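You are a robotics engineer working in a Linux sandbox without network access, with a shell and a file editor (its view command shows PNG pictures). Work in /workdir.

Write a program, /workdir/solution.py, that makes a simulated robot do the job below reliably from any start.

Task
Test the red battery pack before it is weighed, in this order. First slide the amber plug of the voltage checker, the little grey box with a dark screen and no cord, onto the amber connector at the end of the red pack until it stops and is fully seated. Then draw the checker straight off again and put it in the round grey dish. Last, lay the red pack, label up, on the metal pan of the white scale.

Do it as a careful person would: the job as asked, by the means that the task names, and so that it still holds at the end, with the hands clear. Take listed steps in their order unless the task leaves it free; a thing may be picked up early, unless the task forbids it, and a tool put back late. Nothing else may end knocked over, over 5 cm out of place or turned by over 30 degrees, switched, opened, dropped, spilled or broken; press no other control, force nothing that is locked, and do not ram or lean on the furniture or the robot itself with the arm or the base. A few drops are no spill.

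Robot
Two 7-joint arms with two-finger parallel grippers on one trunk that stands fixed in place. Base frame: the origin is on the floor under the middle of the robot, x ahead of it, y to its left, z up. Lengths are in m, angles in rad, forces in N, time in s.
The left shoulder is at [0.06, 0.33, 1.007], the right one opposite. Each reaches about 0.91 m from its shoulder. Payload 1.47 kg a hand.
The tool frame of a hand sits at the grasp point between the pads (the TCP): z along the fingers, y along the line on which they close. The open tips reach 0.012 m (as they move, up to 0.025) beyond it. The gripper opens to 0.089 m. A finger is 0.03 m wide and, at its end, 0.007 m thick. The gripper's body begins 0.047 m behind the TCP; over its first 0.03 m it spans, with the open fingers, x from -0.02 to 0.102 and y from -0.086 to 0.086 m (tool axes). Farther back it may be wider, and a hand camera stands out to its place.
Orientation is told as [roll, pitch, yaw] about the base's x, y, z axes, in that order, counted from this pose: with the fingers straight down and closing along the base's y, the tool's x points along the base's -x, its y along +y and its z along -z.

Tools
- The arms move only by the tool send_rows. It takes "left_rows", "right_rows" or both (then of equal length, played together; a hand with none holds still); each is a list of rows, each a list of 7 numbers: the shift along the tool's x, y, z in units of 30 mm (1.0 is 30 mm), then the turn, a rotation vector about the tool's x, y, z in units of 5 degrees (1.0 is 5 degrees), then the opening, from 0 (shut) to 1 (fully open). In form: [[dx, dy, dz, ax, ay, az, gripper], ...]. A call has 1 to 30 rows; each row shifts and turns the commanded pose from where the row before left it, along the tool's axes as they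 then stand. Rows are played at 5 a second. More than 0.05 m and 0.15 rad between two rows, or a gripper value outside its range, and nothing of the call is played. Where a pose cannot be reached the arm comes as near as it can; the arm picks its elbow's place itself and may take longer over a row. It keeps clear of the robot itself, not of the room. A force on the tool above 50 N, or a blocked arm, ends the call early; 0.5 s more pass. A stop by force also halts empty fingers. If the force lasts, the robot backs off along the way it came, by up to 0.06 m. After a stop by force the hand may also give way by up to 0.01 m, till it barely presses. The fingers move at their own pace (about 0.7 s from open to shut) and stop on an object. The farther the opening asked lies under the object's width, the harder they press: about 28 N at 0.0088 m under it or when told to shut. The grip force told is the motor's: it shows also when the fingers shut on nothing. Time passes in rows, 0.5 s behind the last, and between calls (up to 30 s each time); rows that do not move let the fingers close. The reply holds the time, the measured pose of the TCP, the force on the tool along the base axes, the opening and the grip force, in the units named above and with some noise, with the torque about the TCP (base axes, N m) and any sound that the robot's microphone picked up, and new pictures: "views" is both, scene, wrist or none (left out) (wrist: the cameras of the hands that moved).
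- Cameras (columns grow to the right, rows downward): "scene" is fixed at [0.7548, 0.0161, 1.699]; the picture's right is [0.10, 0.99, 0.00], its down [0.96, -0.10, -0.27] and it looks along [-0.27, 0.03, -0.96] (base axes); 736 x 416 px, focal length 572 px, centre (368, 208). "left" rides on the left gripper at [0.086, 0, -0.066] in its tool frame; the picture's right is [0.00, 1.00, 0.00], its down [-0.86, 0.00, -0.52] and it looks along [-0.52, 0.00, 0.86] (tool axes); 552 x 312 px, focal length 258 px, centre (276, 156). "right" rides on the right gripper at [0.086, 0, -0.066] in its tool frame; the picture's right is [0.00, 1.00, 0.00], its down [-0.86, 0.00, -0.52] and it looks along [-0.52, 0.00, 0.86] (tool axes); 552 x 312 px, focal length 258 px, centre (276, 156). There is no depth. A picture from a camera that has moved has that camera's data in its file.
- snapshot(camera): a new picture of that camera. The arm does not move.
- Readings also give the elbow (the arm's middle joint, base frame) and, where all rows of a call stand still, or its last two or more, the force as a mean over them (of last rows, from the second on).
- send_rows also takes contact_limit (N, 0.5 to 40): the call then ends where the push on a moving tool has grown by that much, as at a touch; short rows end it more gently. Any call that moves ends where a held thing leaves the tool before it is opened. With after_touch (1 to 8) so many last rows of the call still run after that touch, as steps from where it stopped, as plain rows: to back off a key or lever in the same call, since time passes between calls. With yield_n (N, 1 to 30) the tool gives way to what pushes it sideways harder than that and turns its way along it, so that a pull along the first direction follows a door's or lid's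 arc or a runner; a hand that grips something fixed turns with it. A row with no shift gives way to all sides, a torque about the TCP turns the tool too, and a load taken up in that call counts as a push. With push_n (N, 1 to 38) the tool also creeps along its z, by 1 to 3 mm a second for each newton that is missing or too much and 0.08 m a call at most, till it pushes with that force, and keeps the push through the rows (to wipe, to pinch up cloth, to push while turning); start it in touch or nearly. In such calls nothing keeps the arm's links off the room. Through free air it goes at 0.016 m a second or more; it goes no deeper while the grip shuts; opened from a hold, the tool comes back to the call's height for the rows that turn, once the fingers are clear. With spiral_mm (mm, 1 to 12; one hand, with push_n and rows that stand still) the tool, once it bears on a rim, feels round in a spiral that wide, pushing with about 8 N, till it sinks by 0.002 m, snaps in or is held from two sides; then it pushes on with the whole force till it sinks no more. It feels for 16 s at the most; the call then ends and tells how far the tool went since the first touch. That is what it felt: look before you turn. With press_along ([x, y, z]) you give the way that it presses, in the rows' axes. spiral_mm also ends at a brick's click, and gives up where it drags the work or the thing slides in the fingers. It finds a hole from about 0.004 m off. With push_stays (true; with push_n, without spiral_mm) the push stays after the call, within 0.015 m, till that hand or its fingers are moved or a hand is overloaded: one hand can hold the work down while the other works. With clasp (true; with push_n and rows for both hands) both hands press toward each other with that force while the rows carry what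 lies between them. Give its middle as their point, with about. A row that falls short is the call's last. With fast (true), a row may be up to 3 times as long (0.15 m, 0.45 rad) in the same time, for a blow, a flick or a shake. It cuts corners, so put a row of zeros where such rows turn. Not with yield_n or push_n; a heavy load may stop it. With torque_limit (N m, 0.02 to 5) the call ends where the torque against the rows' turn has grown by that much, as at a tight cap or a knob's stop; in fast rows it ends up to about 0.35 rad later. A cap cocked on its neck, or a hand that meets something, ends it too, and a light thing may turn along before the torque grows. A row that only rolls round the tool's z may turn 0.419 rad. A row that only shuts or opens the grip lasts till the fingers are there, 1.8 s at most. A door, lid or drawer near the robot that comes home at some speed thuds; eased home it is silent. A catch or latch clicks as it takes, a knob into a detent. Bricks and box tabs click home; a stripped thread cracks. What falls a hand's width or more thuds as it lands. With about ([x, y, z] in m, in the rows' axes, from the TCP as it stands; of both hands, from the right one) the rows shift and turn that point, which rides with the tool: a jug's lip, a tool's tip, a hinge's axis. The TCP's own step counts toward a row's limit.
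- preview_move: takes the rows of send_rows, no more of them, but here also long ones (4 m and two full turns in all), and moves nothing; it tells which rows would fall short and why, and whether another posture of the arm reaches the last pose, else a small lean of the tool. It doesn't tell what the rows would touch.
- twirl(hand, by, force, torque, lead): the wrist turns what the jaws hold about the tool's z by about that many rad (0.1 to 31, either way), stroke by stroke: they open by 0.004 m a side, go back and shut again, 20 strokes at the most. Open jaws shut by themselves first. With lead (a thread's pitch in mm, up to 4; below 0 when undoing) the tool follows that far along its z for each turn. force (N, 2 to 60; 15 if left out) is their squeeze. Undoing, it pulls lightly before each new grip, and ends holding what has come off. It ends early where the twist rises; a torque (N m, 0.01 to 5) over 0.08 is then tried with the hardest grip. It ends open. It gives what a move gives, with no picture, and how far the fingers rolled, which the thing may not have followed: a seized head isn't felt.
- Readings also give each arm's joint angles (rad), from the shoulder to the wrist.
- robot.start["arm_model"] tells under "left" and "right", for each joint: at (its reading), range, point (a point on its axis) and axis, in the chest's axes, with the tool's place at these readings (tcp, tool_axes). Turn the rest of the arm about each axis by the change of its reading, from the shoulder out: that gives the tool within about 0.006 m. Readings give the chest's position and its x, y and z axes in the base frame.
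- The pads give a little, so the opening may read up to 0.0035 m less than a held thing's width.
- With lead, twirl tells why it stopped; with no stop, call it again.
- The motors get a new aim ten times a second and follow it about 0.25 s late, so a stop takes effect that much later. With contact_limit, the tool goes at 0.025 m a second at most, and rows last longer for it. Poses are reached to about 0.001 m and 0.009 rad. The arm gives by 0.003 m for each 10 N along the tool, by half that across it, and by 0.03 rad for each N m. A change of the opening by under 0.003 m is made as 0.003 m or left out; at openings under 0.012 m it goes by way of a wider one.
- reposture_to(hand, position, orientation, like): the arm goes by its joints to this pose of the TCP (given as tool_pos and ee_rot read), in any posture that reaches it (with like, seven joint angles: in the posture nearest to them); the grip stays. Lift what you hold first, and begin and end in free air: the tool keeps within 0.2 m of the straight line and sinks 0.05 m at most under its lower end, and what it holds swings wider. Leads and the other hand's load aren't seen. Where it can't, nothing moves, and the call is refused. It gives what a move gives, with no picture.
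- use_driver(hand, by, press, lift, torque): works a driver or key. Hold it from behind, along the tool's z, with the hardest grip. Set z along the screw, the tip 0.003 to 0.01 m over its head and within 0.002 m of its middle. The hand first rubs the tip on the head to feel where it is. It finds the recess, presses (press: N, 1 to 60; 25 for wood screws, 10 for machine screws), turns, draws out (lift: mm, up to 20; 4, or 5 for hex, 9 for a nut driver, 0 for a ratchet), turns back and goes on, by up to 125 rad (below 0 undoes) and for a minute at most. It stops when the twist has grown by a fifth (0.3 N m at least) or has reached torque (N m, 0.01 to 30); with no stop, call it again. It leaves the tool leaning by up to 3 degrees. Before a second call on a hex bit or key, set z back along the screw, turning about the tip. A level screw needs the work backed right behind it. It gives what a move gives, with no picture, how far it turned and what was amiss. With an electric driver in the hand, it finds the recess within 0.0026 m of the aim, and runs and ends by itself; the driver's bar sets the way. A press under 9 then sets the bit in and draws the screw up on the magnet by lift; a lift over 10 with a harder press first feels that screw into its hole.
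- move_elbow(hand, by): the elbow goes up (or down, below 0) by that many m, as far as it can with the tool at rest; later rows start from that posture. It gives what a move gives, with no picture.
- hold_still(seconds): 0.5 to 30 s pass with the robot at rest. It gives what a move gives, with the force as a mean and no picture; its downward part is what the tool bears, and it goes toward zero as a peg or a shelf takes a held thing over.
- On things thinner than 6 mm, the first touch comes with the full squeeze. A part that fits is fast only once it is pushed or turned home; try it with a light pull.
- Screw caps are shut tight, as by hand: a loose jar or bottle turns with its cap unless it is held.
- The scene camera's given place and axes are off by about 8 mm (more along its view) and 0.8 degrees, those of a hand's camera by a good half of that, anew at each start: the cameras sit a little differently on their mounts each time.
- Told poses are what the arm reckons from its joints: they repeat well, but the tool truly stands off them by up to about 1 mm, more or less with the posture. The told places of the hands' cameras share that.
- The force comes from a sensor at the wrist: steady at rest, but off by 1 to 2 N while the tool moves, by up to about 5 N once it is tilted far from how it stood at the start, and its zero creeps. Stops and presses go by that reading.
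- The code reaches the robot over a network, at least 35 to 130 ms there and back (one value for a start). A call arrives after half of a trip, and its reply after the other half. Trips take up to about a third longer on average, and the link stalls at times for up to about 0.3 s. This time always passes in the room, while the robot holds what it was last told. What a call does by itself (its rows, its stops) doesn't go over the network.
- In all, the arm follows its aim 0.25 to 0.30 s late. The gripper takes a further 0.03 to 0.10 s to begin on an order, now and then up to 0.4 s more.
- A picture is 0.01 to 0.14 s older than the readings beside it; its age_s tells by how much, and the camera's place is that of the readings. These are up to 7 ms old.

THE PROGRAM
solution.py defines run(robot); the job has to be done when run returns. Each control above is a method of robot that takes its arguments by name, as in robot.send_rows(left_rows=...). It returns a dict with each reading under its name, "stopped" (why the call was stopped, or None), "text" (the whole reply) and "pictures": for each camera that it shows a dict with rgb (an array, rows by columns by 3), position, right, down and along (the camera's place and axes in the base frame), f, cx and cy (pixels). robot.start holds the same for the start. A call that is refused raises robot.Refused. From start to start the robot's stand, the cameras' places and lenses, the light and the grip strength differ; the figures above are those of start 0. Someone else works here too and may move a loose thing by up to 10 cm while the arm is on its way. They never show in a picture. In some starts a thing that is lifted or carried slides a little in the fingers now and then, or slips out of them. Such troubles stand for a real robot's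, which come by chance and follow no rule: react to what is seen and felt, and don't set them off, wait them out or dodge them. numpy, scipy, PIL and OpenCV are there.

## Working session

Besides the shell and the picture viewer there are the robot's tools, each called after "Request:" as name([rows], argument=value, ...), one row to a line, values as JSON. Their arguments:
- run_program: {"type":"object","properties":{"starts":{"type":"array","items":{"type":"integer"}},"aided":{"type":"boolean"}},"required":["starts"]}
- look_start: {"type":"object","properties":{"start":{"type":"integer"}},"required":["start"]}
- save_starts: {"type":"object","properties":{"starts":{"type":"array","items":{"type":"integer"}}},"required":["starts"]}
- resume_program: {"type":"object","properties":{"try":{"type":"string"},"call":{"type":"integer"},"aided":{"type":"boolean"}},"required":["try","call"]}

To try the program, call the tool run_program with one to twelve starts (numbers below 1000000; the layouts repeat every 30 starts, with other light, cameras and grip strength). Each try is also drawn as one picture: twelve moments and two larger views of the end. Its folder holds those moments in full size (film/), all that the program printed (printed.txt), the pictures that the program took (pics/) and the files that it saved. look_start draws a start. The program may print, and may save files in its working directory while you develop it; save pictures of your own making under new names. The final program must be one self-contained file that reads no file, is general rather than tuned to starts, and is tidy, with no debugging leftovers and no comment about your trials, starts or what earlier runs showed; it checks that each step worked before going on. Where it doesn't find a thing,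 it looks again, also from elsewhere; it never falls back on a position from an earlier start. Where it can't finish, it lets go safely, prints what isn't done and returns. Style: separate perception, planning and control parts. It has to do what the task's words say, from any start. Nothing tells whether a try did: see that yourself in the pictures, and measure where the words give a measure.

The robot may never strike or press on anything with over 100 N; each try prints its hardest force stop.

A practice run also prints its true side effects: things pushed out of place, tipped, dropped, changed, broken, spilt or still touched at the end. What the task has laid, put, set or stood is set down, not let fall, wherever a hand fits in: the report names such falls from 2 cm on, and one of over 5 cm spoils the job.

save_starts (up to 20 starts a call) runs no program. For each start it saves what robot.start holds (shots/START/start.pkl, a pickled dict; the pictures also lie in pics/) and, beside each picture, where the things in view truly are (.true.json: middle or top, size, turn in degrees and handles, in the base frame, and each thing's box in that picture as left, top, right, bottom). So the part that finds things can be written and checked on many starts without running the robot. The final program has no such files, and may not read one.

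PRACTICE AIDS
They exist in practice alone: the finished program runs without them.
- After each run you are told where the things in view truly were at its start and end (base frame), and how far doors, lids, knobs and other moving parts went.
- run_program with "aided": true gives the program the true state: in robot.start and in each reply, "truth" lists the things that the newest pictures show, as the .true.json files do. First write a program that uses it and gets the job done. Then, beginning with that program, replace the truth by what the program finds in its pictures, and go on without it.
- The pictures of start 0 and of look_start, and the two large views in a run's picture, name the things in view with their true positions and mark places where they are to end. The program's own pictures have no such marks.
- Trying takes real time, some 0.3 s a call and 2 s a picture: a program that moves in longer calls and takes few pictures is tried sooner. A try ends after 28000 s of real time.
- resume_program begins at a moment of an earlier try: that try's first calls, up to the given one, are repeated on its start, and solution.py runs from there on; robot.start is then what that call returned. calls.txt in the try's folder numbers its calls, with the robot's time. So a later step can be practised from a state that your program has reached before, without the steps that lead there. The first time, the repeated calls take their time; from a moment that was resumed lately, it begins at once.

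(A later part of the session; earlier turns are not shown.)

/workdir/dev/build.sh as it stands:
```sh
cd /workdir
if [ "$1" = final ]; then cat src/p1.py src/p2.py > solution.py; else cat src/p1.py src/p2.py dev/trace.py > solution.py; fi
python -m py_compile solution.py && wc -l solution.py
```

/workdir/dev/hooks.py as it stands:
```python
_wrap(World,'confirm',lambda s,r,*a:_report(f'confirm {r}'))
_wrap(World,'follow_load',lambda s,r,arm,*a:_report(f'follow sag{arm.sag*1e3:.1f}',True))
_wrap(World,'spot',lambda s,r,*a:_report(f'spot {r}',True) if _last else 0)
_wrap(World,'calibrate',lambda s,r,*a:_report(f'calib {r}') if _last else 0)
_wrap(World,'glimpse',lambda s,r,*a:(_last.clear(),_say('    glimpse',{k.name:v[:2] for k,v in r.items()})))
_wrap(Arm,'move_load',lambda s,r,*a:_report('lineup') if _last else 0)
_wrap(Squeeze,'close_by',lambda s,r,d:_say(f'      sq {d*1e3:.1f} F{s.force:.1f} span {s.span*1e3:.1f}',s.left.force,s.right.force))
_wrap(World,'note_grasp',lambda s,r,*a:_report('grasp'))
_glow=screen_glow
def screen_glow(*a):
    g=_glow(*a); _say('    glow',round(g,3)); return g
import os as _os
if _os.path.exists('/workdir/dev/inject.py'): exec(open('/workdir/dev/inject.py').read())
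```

View /workdir/v/m652b.png

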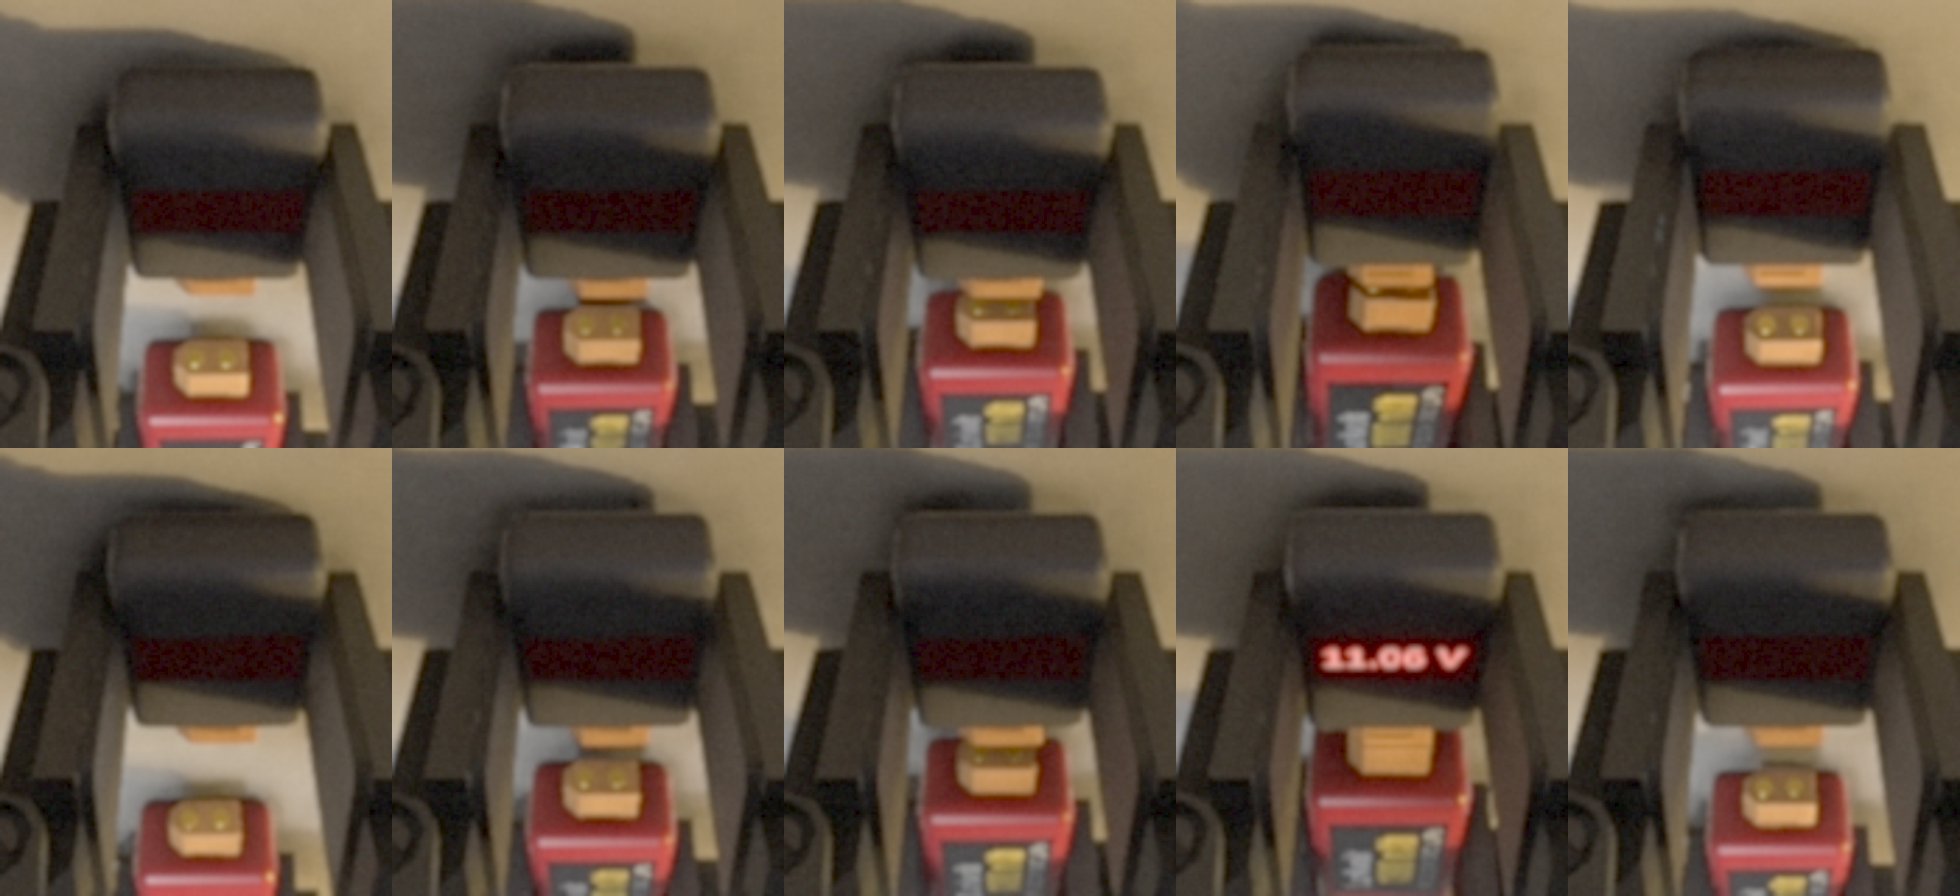

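```bash
cd /workdir && cat dev/trace.py && cat dev/digest.py && sh dev/build.sh
```

```text
# ---- development tracing (not part of the final program) ----
import pickle as _pk, time as _tm
np.set_printoptions(precision=4, suppress=True, linewidth=200)
_LOG=[]; _VIEWS=[]; _T=open('trace.txt','w'); _S={'t':0,'truth':{}}
def _say(*a): print(f"{_S['t']:6.1f}",*a,file=_T,flush=True)
def _ps(p):
    if p is None: return 'None'
    a=Rotation.from_matrix(p.R).as_euler('ZYX',degrees=True); return f"({p.p[0]*1e3:.1f} {p.p[1]*1e3:.1f} {p.p[2]*1e3:.1f} h{a[0]:.1f} p{a[1]:.1f} r{a[2]:.1f})"
_N={'red battery pack':(PACK,.0055),'voltage checker':(CHECKER,.005),'grey parts dish':(DISH,0),'bench scale':(SCALE,-.024)}
def _err(shape,p):
    for n,(sh,o) in _N.items():
        if sh is shape and n in _S['truth'] and p is not None:
            t=_S['truth'][n]; d=p.place((o,0,0))-(*t['centre'][:2],t['foot_top_z'][0]); return f"err {np.round(d*1e3,1)} tilt{t['tilt']} yaw{t['yaw']}"
    return ''
class _Proxy:
    def __init__(s,r): s._r=r; s.start=r.start; s.Refused=r.Refused
    def __getattr__(s,n):
        def f(**k):
            try: r=getattr(s._r,n)(**k)
            except s._r.Refused as e: _say('REFUSED',n,e); raise
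            _LOG.append((n,k,{a:b for a,b in r.items() if a not in('text','truth')} if n!='preview_move' else {'text':r['text']}))
            if 't' in r: _S['t']=r['t']
            if n=='snapshot':
                _S['truth']={e['name']:e for e in r.get('truth') or [] if e['name'] in _N}; _LOG[-1][2]['truth']=_S['truth']
            if n=='preview_move' and 'fall short' in r['text']: _say('  preview',r['text'][:170])
            if r.get('stopped') or r.get('heard'): _say('  #',len(_LOG),n,'stopped:',(r.get('stopped') or '')[:150],'heard:',r.get('heard'))
            return r
        return f
def _wrap(cls,name,after=None):
    f=getattr(cls,name)
    def g(self,*a,**k):
        if not after: _say('#',len(_LOG),name,*[getattr(x,'name',None) or getattr(x,'side',None) or (_ps(x) if isinstance(x,Pose) else '' if callable(x) else x) for x in a])
        r=f(self,*a,**k)
        if after: after(self,r,*a)
        return r
    setattr(cls,name,g)
_fit=fit; _last=[]
def fit(view,shape,pose,spread,reach=0.005):
    r=_fit(view,shape,pose,spread,reach); _last.append((view,shape,pose,r)); return r
def _report(tag,best=False):
    if not _last: _say('   ',tag,'no fits'); return
    v,sh,p0,r=max(_last,key=lambda x:x[3].merit) if best else _last[-1]
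    n=len(_last); _last.clear(); shot=max(i for i,e in enumerate(_LOG) if e[0]=='snapshot')
    d=p0.inverse()@r.pose
    _VIEWS.append(dict(tag=tag,shape=sh.name,shot=shot,camera=(v.camera.p,v.camera.R),boxes=[(b.pose.p,b.pose.R,b.size) for b in v.obstacles],start=(p0.p,p0.R),pose=(r.pose.p,r.pose.R),score=r.score,shown=r.shown))
    _say(f'    v{len(_VIEWS)-1}',tag,sh.name,f'n{n} s{r.score:.2f} sh{r.shown:.2f}',_ps(r.pose),'d',_ps(d),_err(sh,r.pose))
for _n in('survey','locate','try_pick','drag_clear','carry','set_down','shift','hold_for_test','put_back','last_look','deliver','plug_in','line_up','draw_off','clear_hands','give_up'): _wrap(Job,_n)
_run=run
exec(open("/workdir/dev/hooks.py").read())
_print=print
def print(*a,**k):
    _print(*a,**k)
    if 'file' not in k: _say('PRINT',*a)
def run(robot):
    try: _run(_Proxy(robot))
    finally:
        _say('END'); _pk.dump(dict(start=dict(robot.start),log=_LOG,views=_VIEWS),open('log.pkl','wb'))
import sys,re,os
for run in sys.argv[1:]:
    L=open(os.path.join(run,'trace.txt')).read().splitlines()
    sc={}
    for l in L:
        m=re.search(r'v\d+ (confirm True|calib True|grasp|follow|lineup)\S* ?\S* ?(red pack|checker|dish|scale|fingers) n\d+ s([\d.]+) sh([\d.]+)',l)
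        if m: sc.setdefault(m[1][:4]+':'+m[2][:4],[]).append(float(m[3])*min(1,.5+float(m[4])))
    sq=[(float(m[1]),float(m[2]),i) for i,l in enumerate(L) if (m:=re.search(r'sq \S+ F(\S+) span (\S+)',l))]
    snap=[i for i,l in enumerate(L) if 'heard: snap' in l or "snap" in l and 'heard' in l]
    sags=sorted({m[1] for l in L if (m:=re.search(r'sag(\S+)',l))}-{'0.0'})
    at=[next((f for f,s,i in sq if i>k),None) for k in snap]
    print(os.path.basename(run.rstrip('/')),' '.join(f'{k}{min(v):.2f}' for k,v in sorted(sc.items())),'| snapF',at,'Fmax',max((f for f,_,_ in sq),default=0),'Fmin',min((f for f,_,_ in sq),default=0),'span',min((s for _,s,_ in sq),default=0),[l.split()[-1] for l in L if ' glow ' in l],'sags',sags,'false',sum('False' in l for l in L))
1325 solution.py
```

Request:
run_program(starts=[652,765], aided=true)

```text
start 652: the program ran to its end; ended at 226 s after 215 calls; force stops 0; side effects: none; picture: runs/031_start652/film.png
truly, at the start (base frame, m): red battery pack middle [0.711, -0.05, 0.76], turned -90.0 degrees; voltage checker middle [0.621, 0.12, 0.756], turned -90.0 degrees; grey parts dish middle [0.59, 0.22, 0.76], turned -90.0 degrees; scale pan top [0.664, -0.26, 0.78], turned -90.0 degrees; scale power button middle [0.572, -0.215, 0.772], slid to -0.0 (shut 0.0, open 0.002); tare button middle [0.572, -0.305, 0.772], slid to -0.0 (shut 0.0, open 0.002); bench scale middle [0.64, -0.26, 0.761], turned -90.0 degrees; scale pan middle [0.664, -0.26, 0.778], slid to 0.0001 (shut -0.001, open 0.004)
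truly, at the end (base frame, m): red battery pack middle [0.665, -0.259, 0.791], turned 179.0 degrees; voltage checker middle [0.591, 0.218, 0.758], turned 180.0 degrees; grey parts dish middle [0.591, 0.22, 0.76], turned -90.0 degrees; scale pan top [0.664, -0.26, 0.78], turned -90.0 degrees; tare button middle [0.572, -0.305, 0.772], slid to -0.0 (shut 0.0, open 0.002); scale power button middle [0.572, -0.215, 0.772], slid to -0.0 (shut 0.0, open 0.002); bench scale middle [0.64, -0.26, 0.761], turned -90.0 degrees; scale pan middle [0.664, -0.26, 0.778], slid to 0.0003 (shut -0.001, open 0.004)
truly, parts that move: scale power button slides from 0 (shut) to 2 (open) mm: -0 at the start, -0 to -0 on the way, -0 at the end; tare button slides from 0 (shut) to 2 (open) mm: -0 at the start, -0 to -0 on the way, -0 at the end; scale pan slides from -1 (shut) to 4 (open) mm: 0.1 at the start, 0.1 to 0.4 on the way, 0.3 at the end; pliers handle turns from 0 (shut) to 35 (open) degrees: -0 at the start, -0 to -0 on the way, -0 at the end
Setback: the red pack slipped out of the fingers
Done: the pack is tested and on the pan, and the checker is in the dish.

start 765: the program ran to its end; ended at 303 s after 263 calls; force stops 0; side effects: none; picture: runs/031_start765/film.png
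truly, at the start (base frame, m): red battery pack middle [0.711, -0.1, 0.76], turned -90.0 degrees; voltage checker middle [0.621, 0.07, 0.756], turned -90.0 degrees; grey parts dish middle [0.59, 0.17, 0.76], turned -90.0 degrees; scale pan top [0.664, -0.31, 0.78], turned -90.0 degrees; scale power button middle [0.572, -0.265, 0.772], slid to -0.0 (shut 0.0, open 0.002); tare button middle [0.572, -0.355, 0.772], slid to -0.0 (shut 0.0, open 0.002); bench scale middle [0.64, -0.31, 0.761], turned -90.0 degrees; scale pan middle [0.664, -0.31, 0.778], slid to 0.0001 (shut -0.001, open 0.004)
truly, at the end (base frame, m): red battery pack middle [0.664, -0.311, 0.791], turned -180.0 degrees; voltage checker middle [0.59, 0.17, 0.758], turned 179.0 degrees; grey parts dish middle [0.591, 0.17, 0.76], turned -90.0 degrees; scale pan top [0.664, -0.31, 0.78], turned -90.0 degrees; tare button middle [0.572, -0.355, 0.772], slid to -0.0 (shut 0.0, open 0.002); scale power button middle [0.572, -0.265, 0.772], slid to -0.0 (shut 0.0, open 0.002); bench scale middle [0.64, -0.31, 0.761], turned -90.0 degrees; scale pan middle [0.664, -0.31, 0.778], slid to 0.0003 (shut -0.001, open 0.004)
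truly, parts that move: scale power button slides from 0 (shut) to 2 (open) mm: -0 at the start, -0 to -0 on the way, -0 at the end; tare button slides from 0 (shut) to 2 (open) mm: -0 at the start, -0 to -0 on the way, -0 at the end; scale pan slides from -1 (shut) to 4 (open) mm: 0.1 at the start, 0.1 to 0.4 on the way, 0.3 at the end; motor bell turns from 0 (shut) to 360 (open) degrees: 0 at the start, 0 to 0 on the way, 0 at the end; motor bell turns from 0 (shut) to 360 (open) degrees: 0 at the start, 0 to 0 on the way, 0 at the end; motor bell turns from 0 (shut) to 360 (open) degrees: 0 at the start, 0 to 0 on the way, 0 at the end; pliers handle turns from 0 (shut) to 35 (open) degrees: -0 at the start, -0 to -0 on the way, -0 at the end
Setback: the checker does not lie where it was put
Setback: the red pack slipped out of the fingers
Done: the pack is tested and on the pan, and the checker is in the dish.
```

```bash
cd /workdir && cp src/final_v4.py solution.py && python dev/digest.py runs/031* && grep -n -A75 "line_up" runs/031_start652/trace.txt | cut -c1-200 | head -110; echo; grep -n -B14 -A6 "PRINT Setback" runs/031_start765/trace.txt | cut -c1-220
```

```text
031_start652 cali:fing0.93 conf:chec0.59 conf:dish0.63 conf:red 0.78 conf:scal0.73 foll:chec0.54 foll:red 0.71 gras:chec0.66 gras:red 0.70 line:red 0.59 | snapF [17.4] Fmax 22.3 Fmin -9.2 span 86.9 ['0.323'] sags ['3.7'] false 0
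031_start765 cali:fing0.95 conf:chec0.69 conf:dish0.69 conf:red 0.69 conf:scal0.63 foll:chec0.48 foll:red 0.67 gras:chec0.67 gras:red 0.66 line:red 0.65 | snapF [17.8] Fmax 22.6 Fmin -5.6 span 85.5 ['0.233'] sags ['2.0', '2.3', '5.1'] false 1
50:  98.9 # 81 line_up
51- 101.2     v26 follow sag0.0 checker n10 s0.58 sh0.73 (612.1 52.3 752.9 h-89.6 p1.7 r0.4) d (0.0 0.2 2.1 h0.2 p0.3 r0.0) err [ 0.2 -0.7 -1.3] tilt90 yaw-180.0
52- 102.5     v27 lineup red pack n1 s0.59 sh0.56 (610.6 -48.8 748.8 h89.8 p-0.0 r-0.3) d (0.0 0.3 -0.0 h-0.0 p-0.0 r-0.0) err [-0.4 -0.3 -1.2] tilt90 yaw180.0
53- 102.5     v28 follow sag0.0 checker n10 s0.56 sh0.73 (610.4 45.0 752.6 h-89.5 p1.3 r0.4) d (0.0 0.2 2.0 h0.2 p0.0 r0.0) err [-0.6 -0.  -1.5] tilt90 yaw-180.0
54- 103.7     v29 lineup red pack n1 s0.61 sh0.49 (610.4 -49.2 748.8 h89.8 p-0.0 r-0.3) d (-0.3 0.2 -0.0 h-0.0 p0.0 r-0.0) err [-0.6 -0.7 -1.2] tilt90 yaw180.0
55- 103.7     v30 follow sag0.0 checker n10 s0.54 sh0.73 (610.7 43.5 752.5 h-90.0 p1.0 r0.5) d (-0.0 0.2 2.1 h0.1 p0.2 r0.0) err [-0.3 -0.5 -0.5] tilt90 yaw180.0
56- 105.2     v31 lineup red pack n1 s0.62 sh0.49 (610.6 -49.3 748.8 h89.8 p-0.0 r-0.3) d (-0.1 -0.1 -0.0 h0.0 p0.0 r0.0) err [-0.4 -0.8 -1.2] tilt90 yaw180.0
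57- 106.0       sq 1.5 F0.1 span 89.9 [0.9 0.7 0.2] [-0.5 -0.2  0.9]
58- 106.9       sq 1.5 F2.0 span 89.0 [0.1 2.7 0.4] [-0.6 -1.9  0.8]
59- 107.7       sq 1.5 F4.4 span 88.8 [0.6 4.8 0.3] [-0.9 -4.7  0.8]
60- 108.5       sq 1.5 F6.1 span 88.8 [0.2 6.8 0.7] [-1.  -6.1  1.5]
61- 109.3       sq 1.5 F7.8 span 88.8 [0.5 8.1 0.8] [-1.1 -8.2  1.6]
62- 110.1       sq 1.5 F9.0 span 88.6 [0.3 9.6 0.9] [-1.2 -9.1  1.2]
63- 110.9       sq 1.5 F11.1 span 88.6 [ 0.2 12.   1.1] [ -1.1 -10.8   1.4]
64- 111.7       sq 1.5 F12.4 span 88.5 [-0.4 13.1  1.7] [ -0.1 -12.4   1. ]
65- 112.6       sq 1.5 F14.1 span 88.3 [ 0.5 14.7  1.6] [ -1.8 -14.2   1.9]
66- 113.4       sq 1.5 F15.1 span 88.2 [-0.1 15.7  1.9] [ -1.4 -15.2   1.8]
67- 114.2   # 100 send_rows stopped:  heard: snap
68- 114.2       sq 1.5 F17.4 span 87.3 [-1.  18.2  3.4] [ -0.5 -17.3   1.5]
69- 115.0       sq 1.5 F18.7 span 87.3 [-0.1 19.1  2.5] [ -0.8 -19.    0.7]
70- 115.8       sq 1.5 F20.5 span 87.2 [-1.6 21.6  3.7] [  0.  -20.1   0.9]
71- 116.6       sq 1.5 F22.3 span 87.1 [-0.8 22.7  3.8] [ -1.2 -22.6   1.7]
72- 116.6     glow 0.323
73- 117.5       sq -3.0 F18.5 span 86.9 [ 0.2 19.   2.5] [  0.1 -18.7   0.3]
74- 118.3       sq -3.0 F15.4 span 86.9 [-0.3 16.4  2.4] [  0.4 -15.2   0.3]
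75- 119.1       sq -3.0 F12.2 span 87.3 [ 0.7 12.9  1.5] [  0.  -12.1   0. ]
76- 119.9       sq -3.0 F8.6 span 87.1 [0.2 9.5 1.4] [ 0.  -8.4  0. ]
77- 120.8       sq -3.0 F5.5 span 87.2 [0.3 6.1 0.9] [-0.3 -5.5  0.1]
78- 121.6       sq -2.2 F2.6 span 87.0 [0.5 3.3 0.6] [-0.1 -2.6  0.2]
79- 122.4       sq -1.0 F2.5 span 87.0 [0.5 3.  0.6] [-0.1 -2.6  0.1]
80- 123.2       sq -1.0 F1.1 span 87.0 [0.6 1.8 0.1] [-0.5 -1.1  0.2]
81- 123.2 # 112 draw_off
82- 124.0       sq -1.5 F-2.7 span 87.2 [ 0.3 -1.7  0. ] [-0.5  3.   0.1]
83- 124.8       sq -1.5 F-4.1 span 87.2 [ 1.5 -3.5 -0.6] [-1.4  4.1  0. ]
84- 125.6       sq -1.5 F-5.9 span 87.4 [ 0.3 -5.4 -0.6] [-0.2  5.7  0.1]
85- 126.4       sq -1.5 F-7.6 span 87.5 [ 0.9 -6.8 -0.7] [-0.8  7.7  0. ]
86- 127.2       sq -1.5 F-9.2 span 87.5 [-0.2 -8.5  0.2] [ 0.1  9.1 -0.1]
87- 128.1   # 118 send_rows stopped:  heard: pop
88- 128.1       sq -1.5 F0.5 span 107.5 [-0.1  2.  -0.6] [-0.2  0.3 -0.5]
89- 128.9       sq -3.0 F-0.1 span 111.8 [ 0.   0.6 -0.3] [ 0.   0.1 -0.1]
90- 129.7       sq -3.0 F0.0 span 118.6 [ 0.1  0.5 -0.4] [ 0.3 -0.3  0. ]
91- 129.7     v32 follow sag0.0 checker n10 s0.67 sh0.73 (610.9 49.9 752.4 h-90.2 p1.0 r0.1) d (-0.0 -0.1 0.3 h0.1 p-0.2 r0.0) err [-1.2 -1.1 -0.7] tilt90 yaw180.0
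92- 129.7     v33 follow sag0.0 red pack n10 s0.71 sh0.73 (610.6 -62.0 749.2 h90.1 p-1.0 r-0.0) d (0.1 0.5 1.8 h-0.5 p0.2 r-0.0) err [-0.4 -0.5 -0.7] tilt90 yaw180.0
93- 129.7 # 122 deliver checker dish
94- 129.7 # 122 carry checker (590.9 223.4 750.9 h-90.4 p0.0 r0.0)
95- 132.2     v34 follow sag0.0 checker n10 s0.58 sh0.73 (611.1 50.2 779.5 h-90.3 p1.0 r0.1) d (-0.1 0.2 0.0 h0.0 p-0.2 r0.0) err [ 0.1 -0.8 -1.6] tilt90 yaw180.0
96- 133.5     v35 follow sag0.0 checker n10 s0.69 sh0.73 (606.8 84.2 780.4 h-90.5 p0.9 r-0.3) d (-0.0 0.2 2.0 h-0.1 p-0.2 r0.0) err [-0.2 -0.8 -0.7] tilt90 yaw180.0
97- 134.9     v36 follow sag0.0 checker n10 s0.74 sh0.73 (602.0 119.4 778.6 h-90.0 p1.0 r0.1) d (-0.0 0.2 0.0 h-0.1 p-0.2 r0.0) err [ 0.  -0.6 -1.5] tilt90 yaw-180.0
98- 137.2     v37 follow sag0.0 checker n10 s0.79 sh0.73 (598.3 153.5 780.3 h-90.1 p1.0 r-0.3) d (-0.0 0.2 2.0 h-0.1 p-0.1 r0.0) err [-0.8 -0.5 -0.8] tilt90 yaw180.0
99- 138.6     v38 follow sag0.0 checker n10 s0.68 sh0.73 (595.4 189.0 780.4 h-90.6 p1.5 r0.3) d (0.0 0.4 0.1 h-0.2 p0.3 r-0.0) err [-0.7 -1.  -0.7] tilt90 yaw180.0
100- 139.9     v39 follow sag0.0 checker n10 s0.74 sh0.73 (591.1 223.2 779.1 h-90.3 p1.1 r-0.2) d (-0.0 0.3 2.1 h-0.2 p0.1 r-0.0) err [ 0.1 -0.8 -1. ] tilt90 yaw180.0
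101- 139.9     v40 confirm True dish n1 s0.67 sh0.63 (589.6 219.2 748.9 h0.0 p0.0 r0.0) d (-1.3 -0.9 0.0 h0.0 p0.0 r0.0) err [-0.4 -0.8 -1.1] tilt0 yaw-90.0
102- 139.9 # 137 carry checker (589.6 222.5 750.9 h-90.3 p0.0 r0.0)
103- 141.2     v41 follow sag0.0 checker n10 s0.72 sh0.73 (590.9 223.4 780.1 h-90.3 p1.2 r-0.2) d (-0.0 0.2 0.1 h-0.1 p0.1 r-0.0) err [-0.1 -0.6 -1. ] tilt90 yaw180.0
104- 142.3     v42 follow sag0.0 checker n10 s0.73 sh0.73 (590.0 223.0 779.6 h-90.3 p1.3 r0.3) d (-0.0 0.3 2.1 h-0.1 p0.1 r-0.0) err [-0.  -1.  -1.5] tilt90 yaw180.0
105- 142.3     v43 confirm True dish n1 s0.63 sh0.64 (589.7 219.3 748.9 h-0.0 p-0.0 r0.0) d (0.1 0.1 -0.0 h-0.0 p-0.0 r0.0) err [-0.3 -0.7 -1.1] tilt0 yaw-90.0
106- 142.3 # 142 set_down checker 0.7508973825957588
107- 146.5   # 143 send_rows stopped: stopped in row 17 (left hand): the force on the tool changed by as much as was asked; the commanded pose now lies on the row's line, as far along as t heard: None
108- 150.1 # 146 locate dish [0.5897 0.2193 0.7489]
109- 154.8     v44 confirm True dish n6 s0.64 sh1.00 (591.1 220.0 748.9 h-0.0 p-0.0 r0.0) d (0.0 -0.0 0.0 h-0.0 p-0.0 r0.0) err [ 0.1 -0.  -1.1] tilt0 yaw-90.0
110- 154.8 # 149 locate checker [0.5911 0.22   0.7489]
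111- 156.1     v45 confirm True checker n42 s0.65 sh1.00 (591.8 223.3 753.8 h-90.1 p-0.6 r0.0) d (-0.1 -0.1 -0.1 h0.0 p0.3 r-0.0) err [0.8 0.3 1.8] tilt90 yaw180.0
112- 158.9 # 153 deliver red pack scale
113- 158.9 # 153 carry red pack (664.4 -265.6 778.9 h90.2 p0.0 r0.0)
114- 161.3     v46 follow sag0.0 red pack n10 s0.73 sh0.71 (611.4 -60.9 790.0 h90.5 p0.4 r-0.2) d (0.2 0.3 0.2 h-0.0 p1.7 r-0.0) err [-0.7 -0.4 -0. ] tilt90 yaw-180.0
115- 162.9   # 157 send_rows stopped: stopped in row 3 (right hand): the held thing left the tool; the commanded pose is now the measured one heard: None
116- 162.9 PRINT Setback: the red pack slipped out of the fingers
117- 162.9 # 157 clear_hands
118- 166.7 # 160 survey
119- 171.1     glimpse {'red pack': array([ 0.6091, -0.0772]), 'checker': array([0.5826, 0.2247]), 'dish': array([0.5831, 0.2207]), 'scale': array([ 0.6589, -0.2636])}
120- 171.1 # 164 locate scale [ 0.6589 -0.2636  0.7489]
121- 176.7     v47 confirm True scale n11 s0.73 sh1.00 (664.4 -260.0 748.9 h-0.1 p-0.0 r-0.0) d (-0.0 -0.0 -0.0 h-0.0 p-0.0 r-0.0) err [ 0.4  0.1 -1.1] tilt0 yaw-90.0
122- 176.7 # 167 locate red pack [ 0.6091 -0.0772  0.7489]
123- 179.3     v48 confirm True red pack n41 s0.81 sh1.00 (616.5 -76.6 748.9 h89.2 p-0.0 r-0.0) d (0.1 -0.1 0.0 h-0.1 p-0.0 r-0.0) err [ 1.6 -0.1 -1.1] tilt90 yaw179.0
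124- 183.1 # 171 locate dish [0.5831 0.2207 0.7489]
125- 185.2     v49 confirm True dish n6 s0.64 sh1.00 (591.4 219.7 748.9 h-0.0 p-0.0 r0.0) d (0.0 0.0 0.0 h-0.0 p-0.0 r0.0) err [ 0.4 -0.3 -1.1] tilt0 yaw-90.0

33-  70.3     v16 follow sag0.0 red pack n10 s0.78 sh0.76 (662.7 -84.5 760.5 h135.6 p0.1 r0.1) d (0.0 -0.1 4.1 h0.1 p-0.2 r0.0) err [-0.2  0.3 -0.5] tilt90 yaw-135.0
34-  72.0     v17 follow sag0.0 red pack n10 s0.69 sh0.76 (636.5 -77.8 759.5 h112.9 p0.0 r0.1) d (0.0 -0.0 4.3 h-0.0 p-0.5 r0.0) err [-0.6  0.3 -0.5] tilt90 yaw-158.0
35-  73.8     v18 follow sag2.3 red pack n10 s0.74 sh0.76 (609.0 -70.1 757.3 h90.2 p0.5 r0.1) d (0.0 -0.0 -2.3 h-0.1 p0.2 r-0.0) err [-0.1  0.4 -0.8] tilt90 yaw180.0
36-  73.8 # 58 set_down red pack 0.7490910201992858
37-  75.9   # 59 send_rows stopped: stopped in row 7 (right hand): the force on the tool changed by as much as was asked; the commanded pose now lies on the row's line, as far along as t heard: None
38-  79.6 # 62 hold_for_test red pack (609.8 -70.0 749.1 h90.0 p0.0 r0.0)
39-  79.6 # 62 try_pick red pack (0, 12.0)
40-  80.8     v19 confirm True red pack n1 s0.82 sh1.00 (610.2 -70.2 749.1 h90.2 p0.0 r-0.0) d (0.1 0.3 -0.0 h0.2 p0.0 r-0.0) err [ 0.2  0.3 -0.9] tilt90 yaw180.0
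41-  85.9     v20 confirm True red pack n1 s0.78 sh1.00 (610.3 -69.7 749.1 h90.3 p-0.0 r0.0) d (0.4 -0.1 -0.0 h0.1 p-0.0 r0.0) err [ 0.3  0.8 -0.9] tilt90 yaw180.0
42-  87.5     v21 grasp red pack n1 s0.66 sh0.71 (610.0 -69.7 749.3 h90.5 p-0.0 r0.1) d (0.0 0.2 0.2 h0.1 p-0.0 r-0.0) err [-0.1 -0.2 -0.7] tilt90 yaw-180.0
43-  87.5 # 70 hold_for_test checker (609.4 41.5 749.1 h-89.6 p0.0 r0.0)
44-  87.5 # 70 try_pick checker (0, 12.0)
45-  92.6     v22 confirm False checker n1 s0.02 sh1.00 (609.9 42.9 749.1 h-90.9 p0.0 r-0.0) d (-1.8 -0.6 -0.0 h-0.9 p0.0 r-0.0) err [-85.2   6.9  -0.9] tilt90 yaw-180.0
46-  92.6     v23 confirm True checker n41 s0.82 sh1.00 (695.7 34.5 749.1 h-89.6 p0.0 r-0.0) d (-0.2 -0.1 -0.0 h0.1 p0.0 r-0.0) err [ 0.8 -1.5 -0.9] tilt90 yaw-180.0
47:  92.6 PRINT Setback: the checker does not lie where it was put
48-  92.6 # 72 clear_hands
49-  96.0 # 74 put_back right
50-  97.1   # 75 send_rows stopped: stopped in row 3 (right hand): the force on the tool changed by as much as was asked; the commanded pose now lies on the row's line, as far along as t heard: None
51- 100.8 # 78 survey
52- 108.7     glimpse {'red pack': array([ 0.6119, -0.0704]), 'checker': array([0.6951, 0.0355]), 'dish': array([0.5889, 0.1686]), 'scale': array([ 0.6689, -0.3095])}
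53- 108.7 # 83 locate scale [ 0.6689 -0.3095  0.7491]
--
128- 210.8     v51 follow sag0.0 checker n10 s0.79 sh0.73 (601.2 83.6 780.3 h-89.9 p-0.7 r0.2) d (-0.1 0.1 2.2 h0.1 p-0.3 r-0.0) err [ 0.2 -1.4 -0.6] tilt90 yaw-180.0
129- 212.1     v52 follow sag2.0 checker n10 s0.79 sh0.74 (598.0 113.4 777.6 h-89.6 p-2.4 r-0.3) d (-0.1 0.0 0.0 h-0.0 p-2.0 r0.0) err [ 0.1 -1.6  0.8] tilt93 yaw-180.0
130- 214.8     v53 follow sag2.0 checker n10 s0.70 sh0.74 (594.2 143.9 779.7 h-90.0 p-2.2 r0.2) d (-0.0 -0.1 2.0 h0.1 p-1.9 r-0.0) err [ 0.2 -2.1  0.9] tilt93 yaw180.0
131- 216.1     v54 follow sag2.0 checker n10 s0.79 sh0.74 (589.3 174.0 780.4 h-90.1 p-2.3 r-0.2) d (-0.1 0.0 0.0 h0.0 p-2.0 r0.0) err [-0.7 -2.   0.6] tilt93 yaw180.0
132- 216.1     v55 confirm True dish n1 s0.72 sh0.65 (589.7 169.4 749.1 h0.0 p-0.0 r-0.0) d (-0.1 -1.1 0.0 h-0.0 p-0.0 r-0.0) err [-0.3 -0.6 -0.9] tilt0 yaw-90.0
133- 216.1 # 189 set_down checker 0.7510910201992858
134- 220.2   # 190 send_rows stopped: stopped in row 17 (left hand): the force on the tool changed by as much as was asked; the commanded pose now lies on the row's line, as far along as t heard: None
135- 223.9 # 193 locate dish [0.5897 0.1694 0.7491]
136- 228.7     v56 confirm True dish n6 s0.70 sh1.00 (590.3 170.5 749.1 h-0.0 p0.0 r-0.0) d (0.0 0.0 0.0 h-0.0 p0.0 r-0.0) err [-0.7  0.5 -0.9] tilt0 yaw-90.0
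137- 228.7 # 196 locate checker [0.5903 0.1705 0.7491]
138- 230.0     v57 confirm True checker n42 s0.76 sh1.00 (590.4 175.3 754.3 h-90.4 p-1.0 r4.3) d (0.2 0.0 -0.3 h0.1 p-1.4 r0.1) err [0.4 0.3 2.4] tilt90 yaw179.0
139- 233.8 # 200 deliver red pack scale
140- 233.8 # 200 carry red pack (663.8 -316.4 779.1 h90.4 p0.0 r0.0)
141- 235.2   # 201 send_rows stopped: stopped in row 4 (right hand): the held thing left the tool; the commanded pose is now the measured one heard: None
142: 235.2 PRINT Setback: the red pack slipped out of the fingers
143- 235.2 # 201 clear_hands
144- 239.0 # 204 survey
145- 244.3     glimpse {'red pack': array([ 0.6104, -0.077 ]), 'checker': array([0.5888, 0.1747]), 'dish': array([0.5894, 0.1693]), 'scale': array([ 0.6689, -0.3096])}
146- 244.3 # 208 locate scale [ 0.6689 -0.3096  0.7491]
147- 250.1     v58 confirm True scale n11 s0.65 sh1.00 (664.0 -311.2 749.1 h-0.2 p-0.0 r0.0) d (0.4 -0.4 0.0 h-0.3 p-0.0 r0.0) err [-0.  -1.1 -0.9] tilt0 yaw-90.0
148- 250.1 # 211 locate red pack [ 0.6104 -0.077   0.7491]
```

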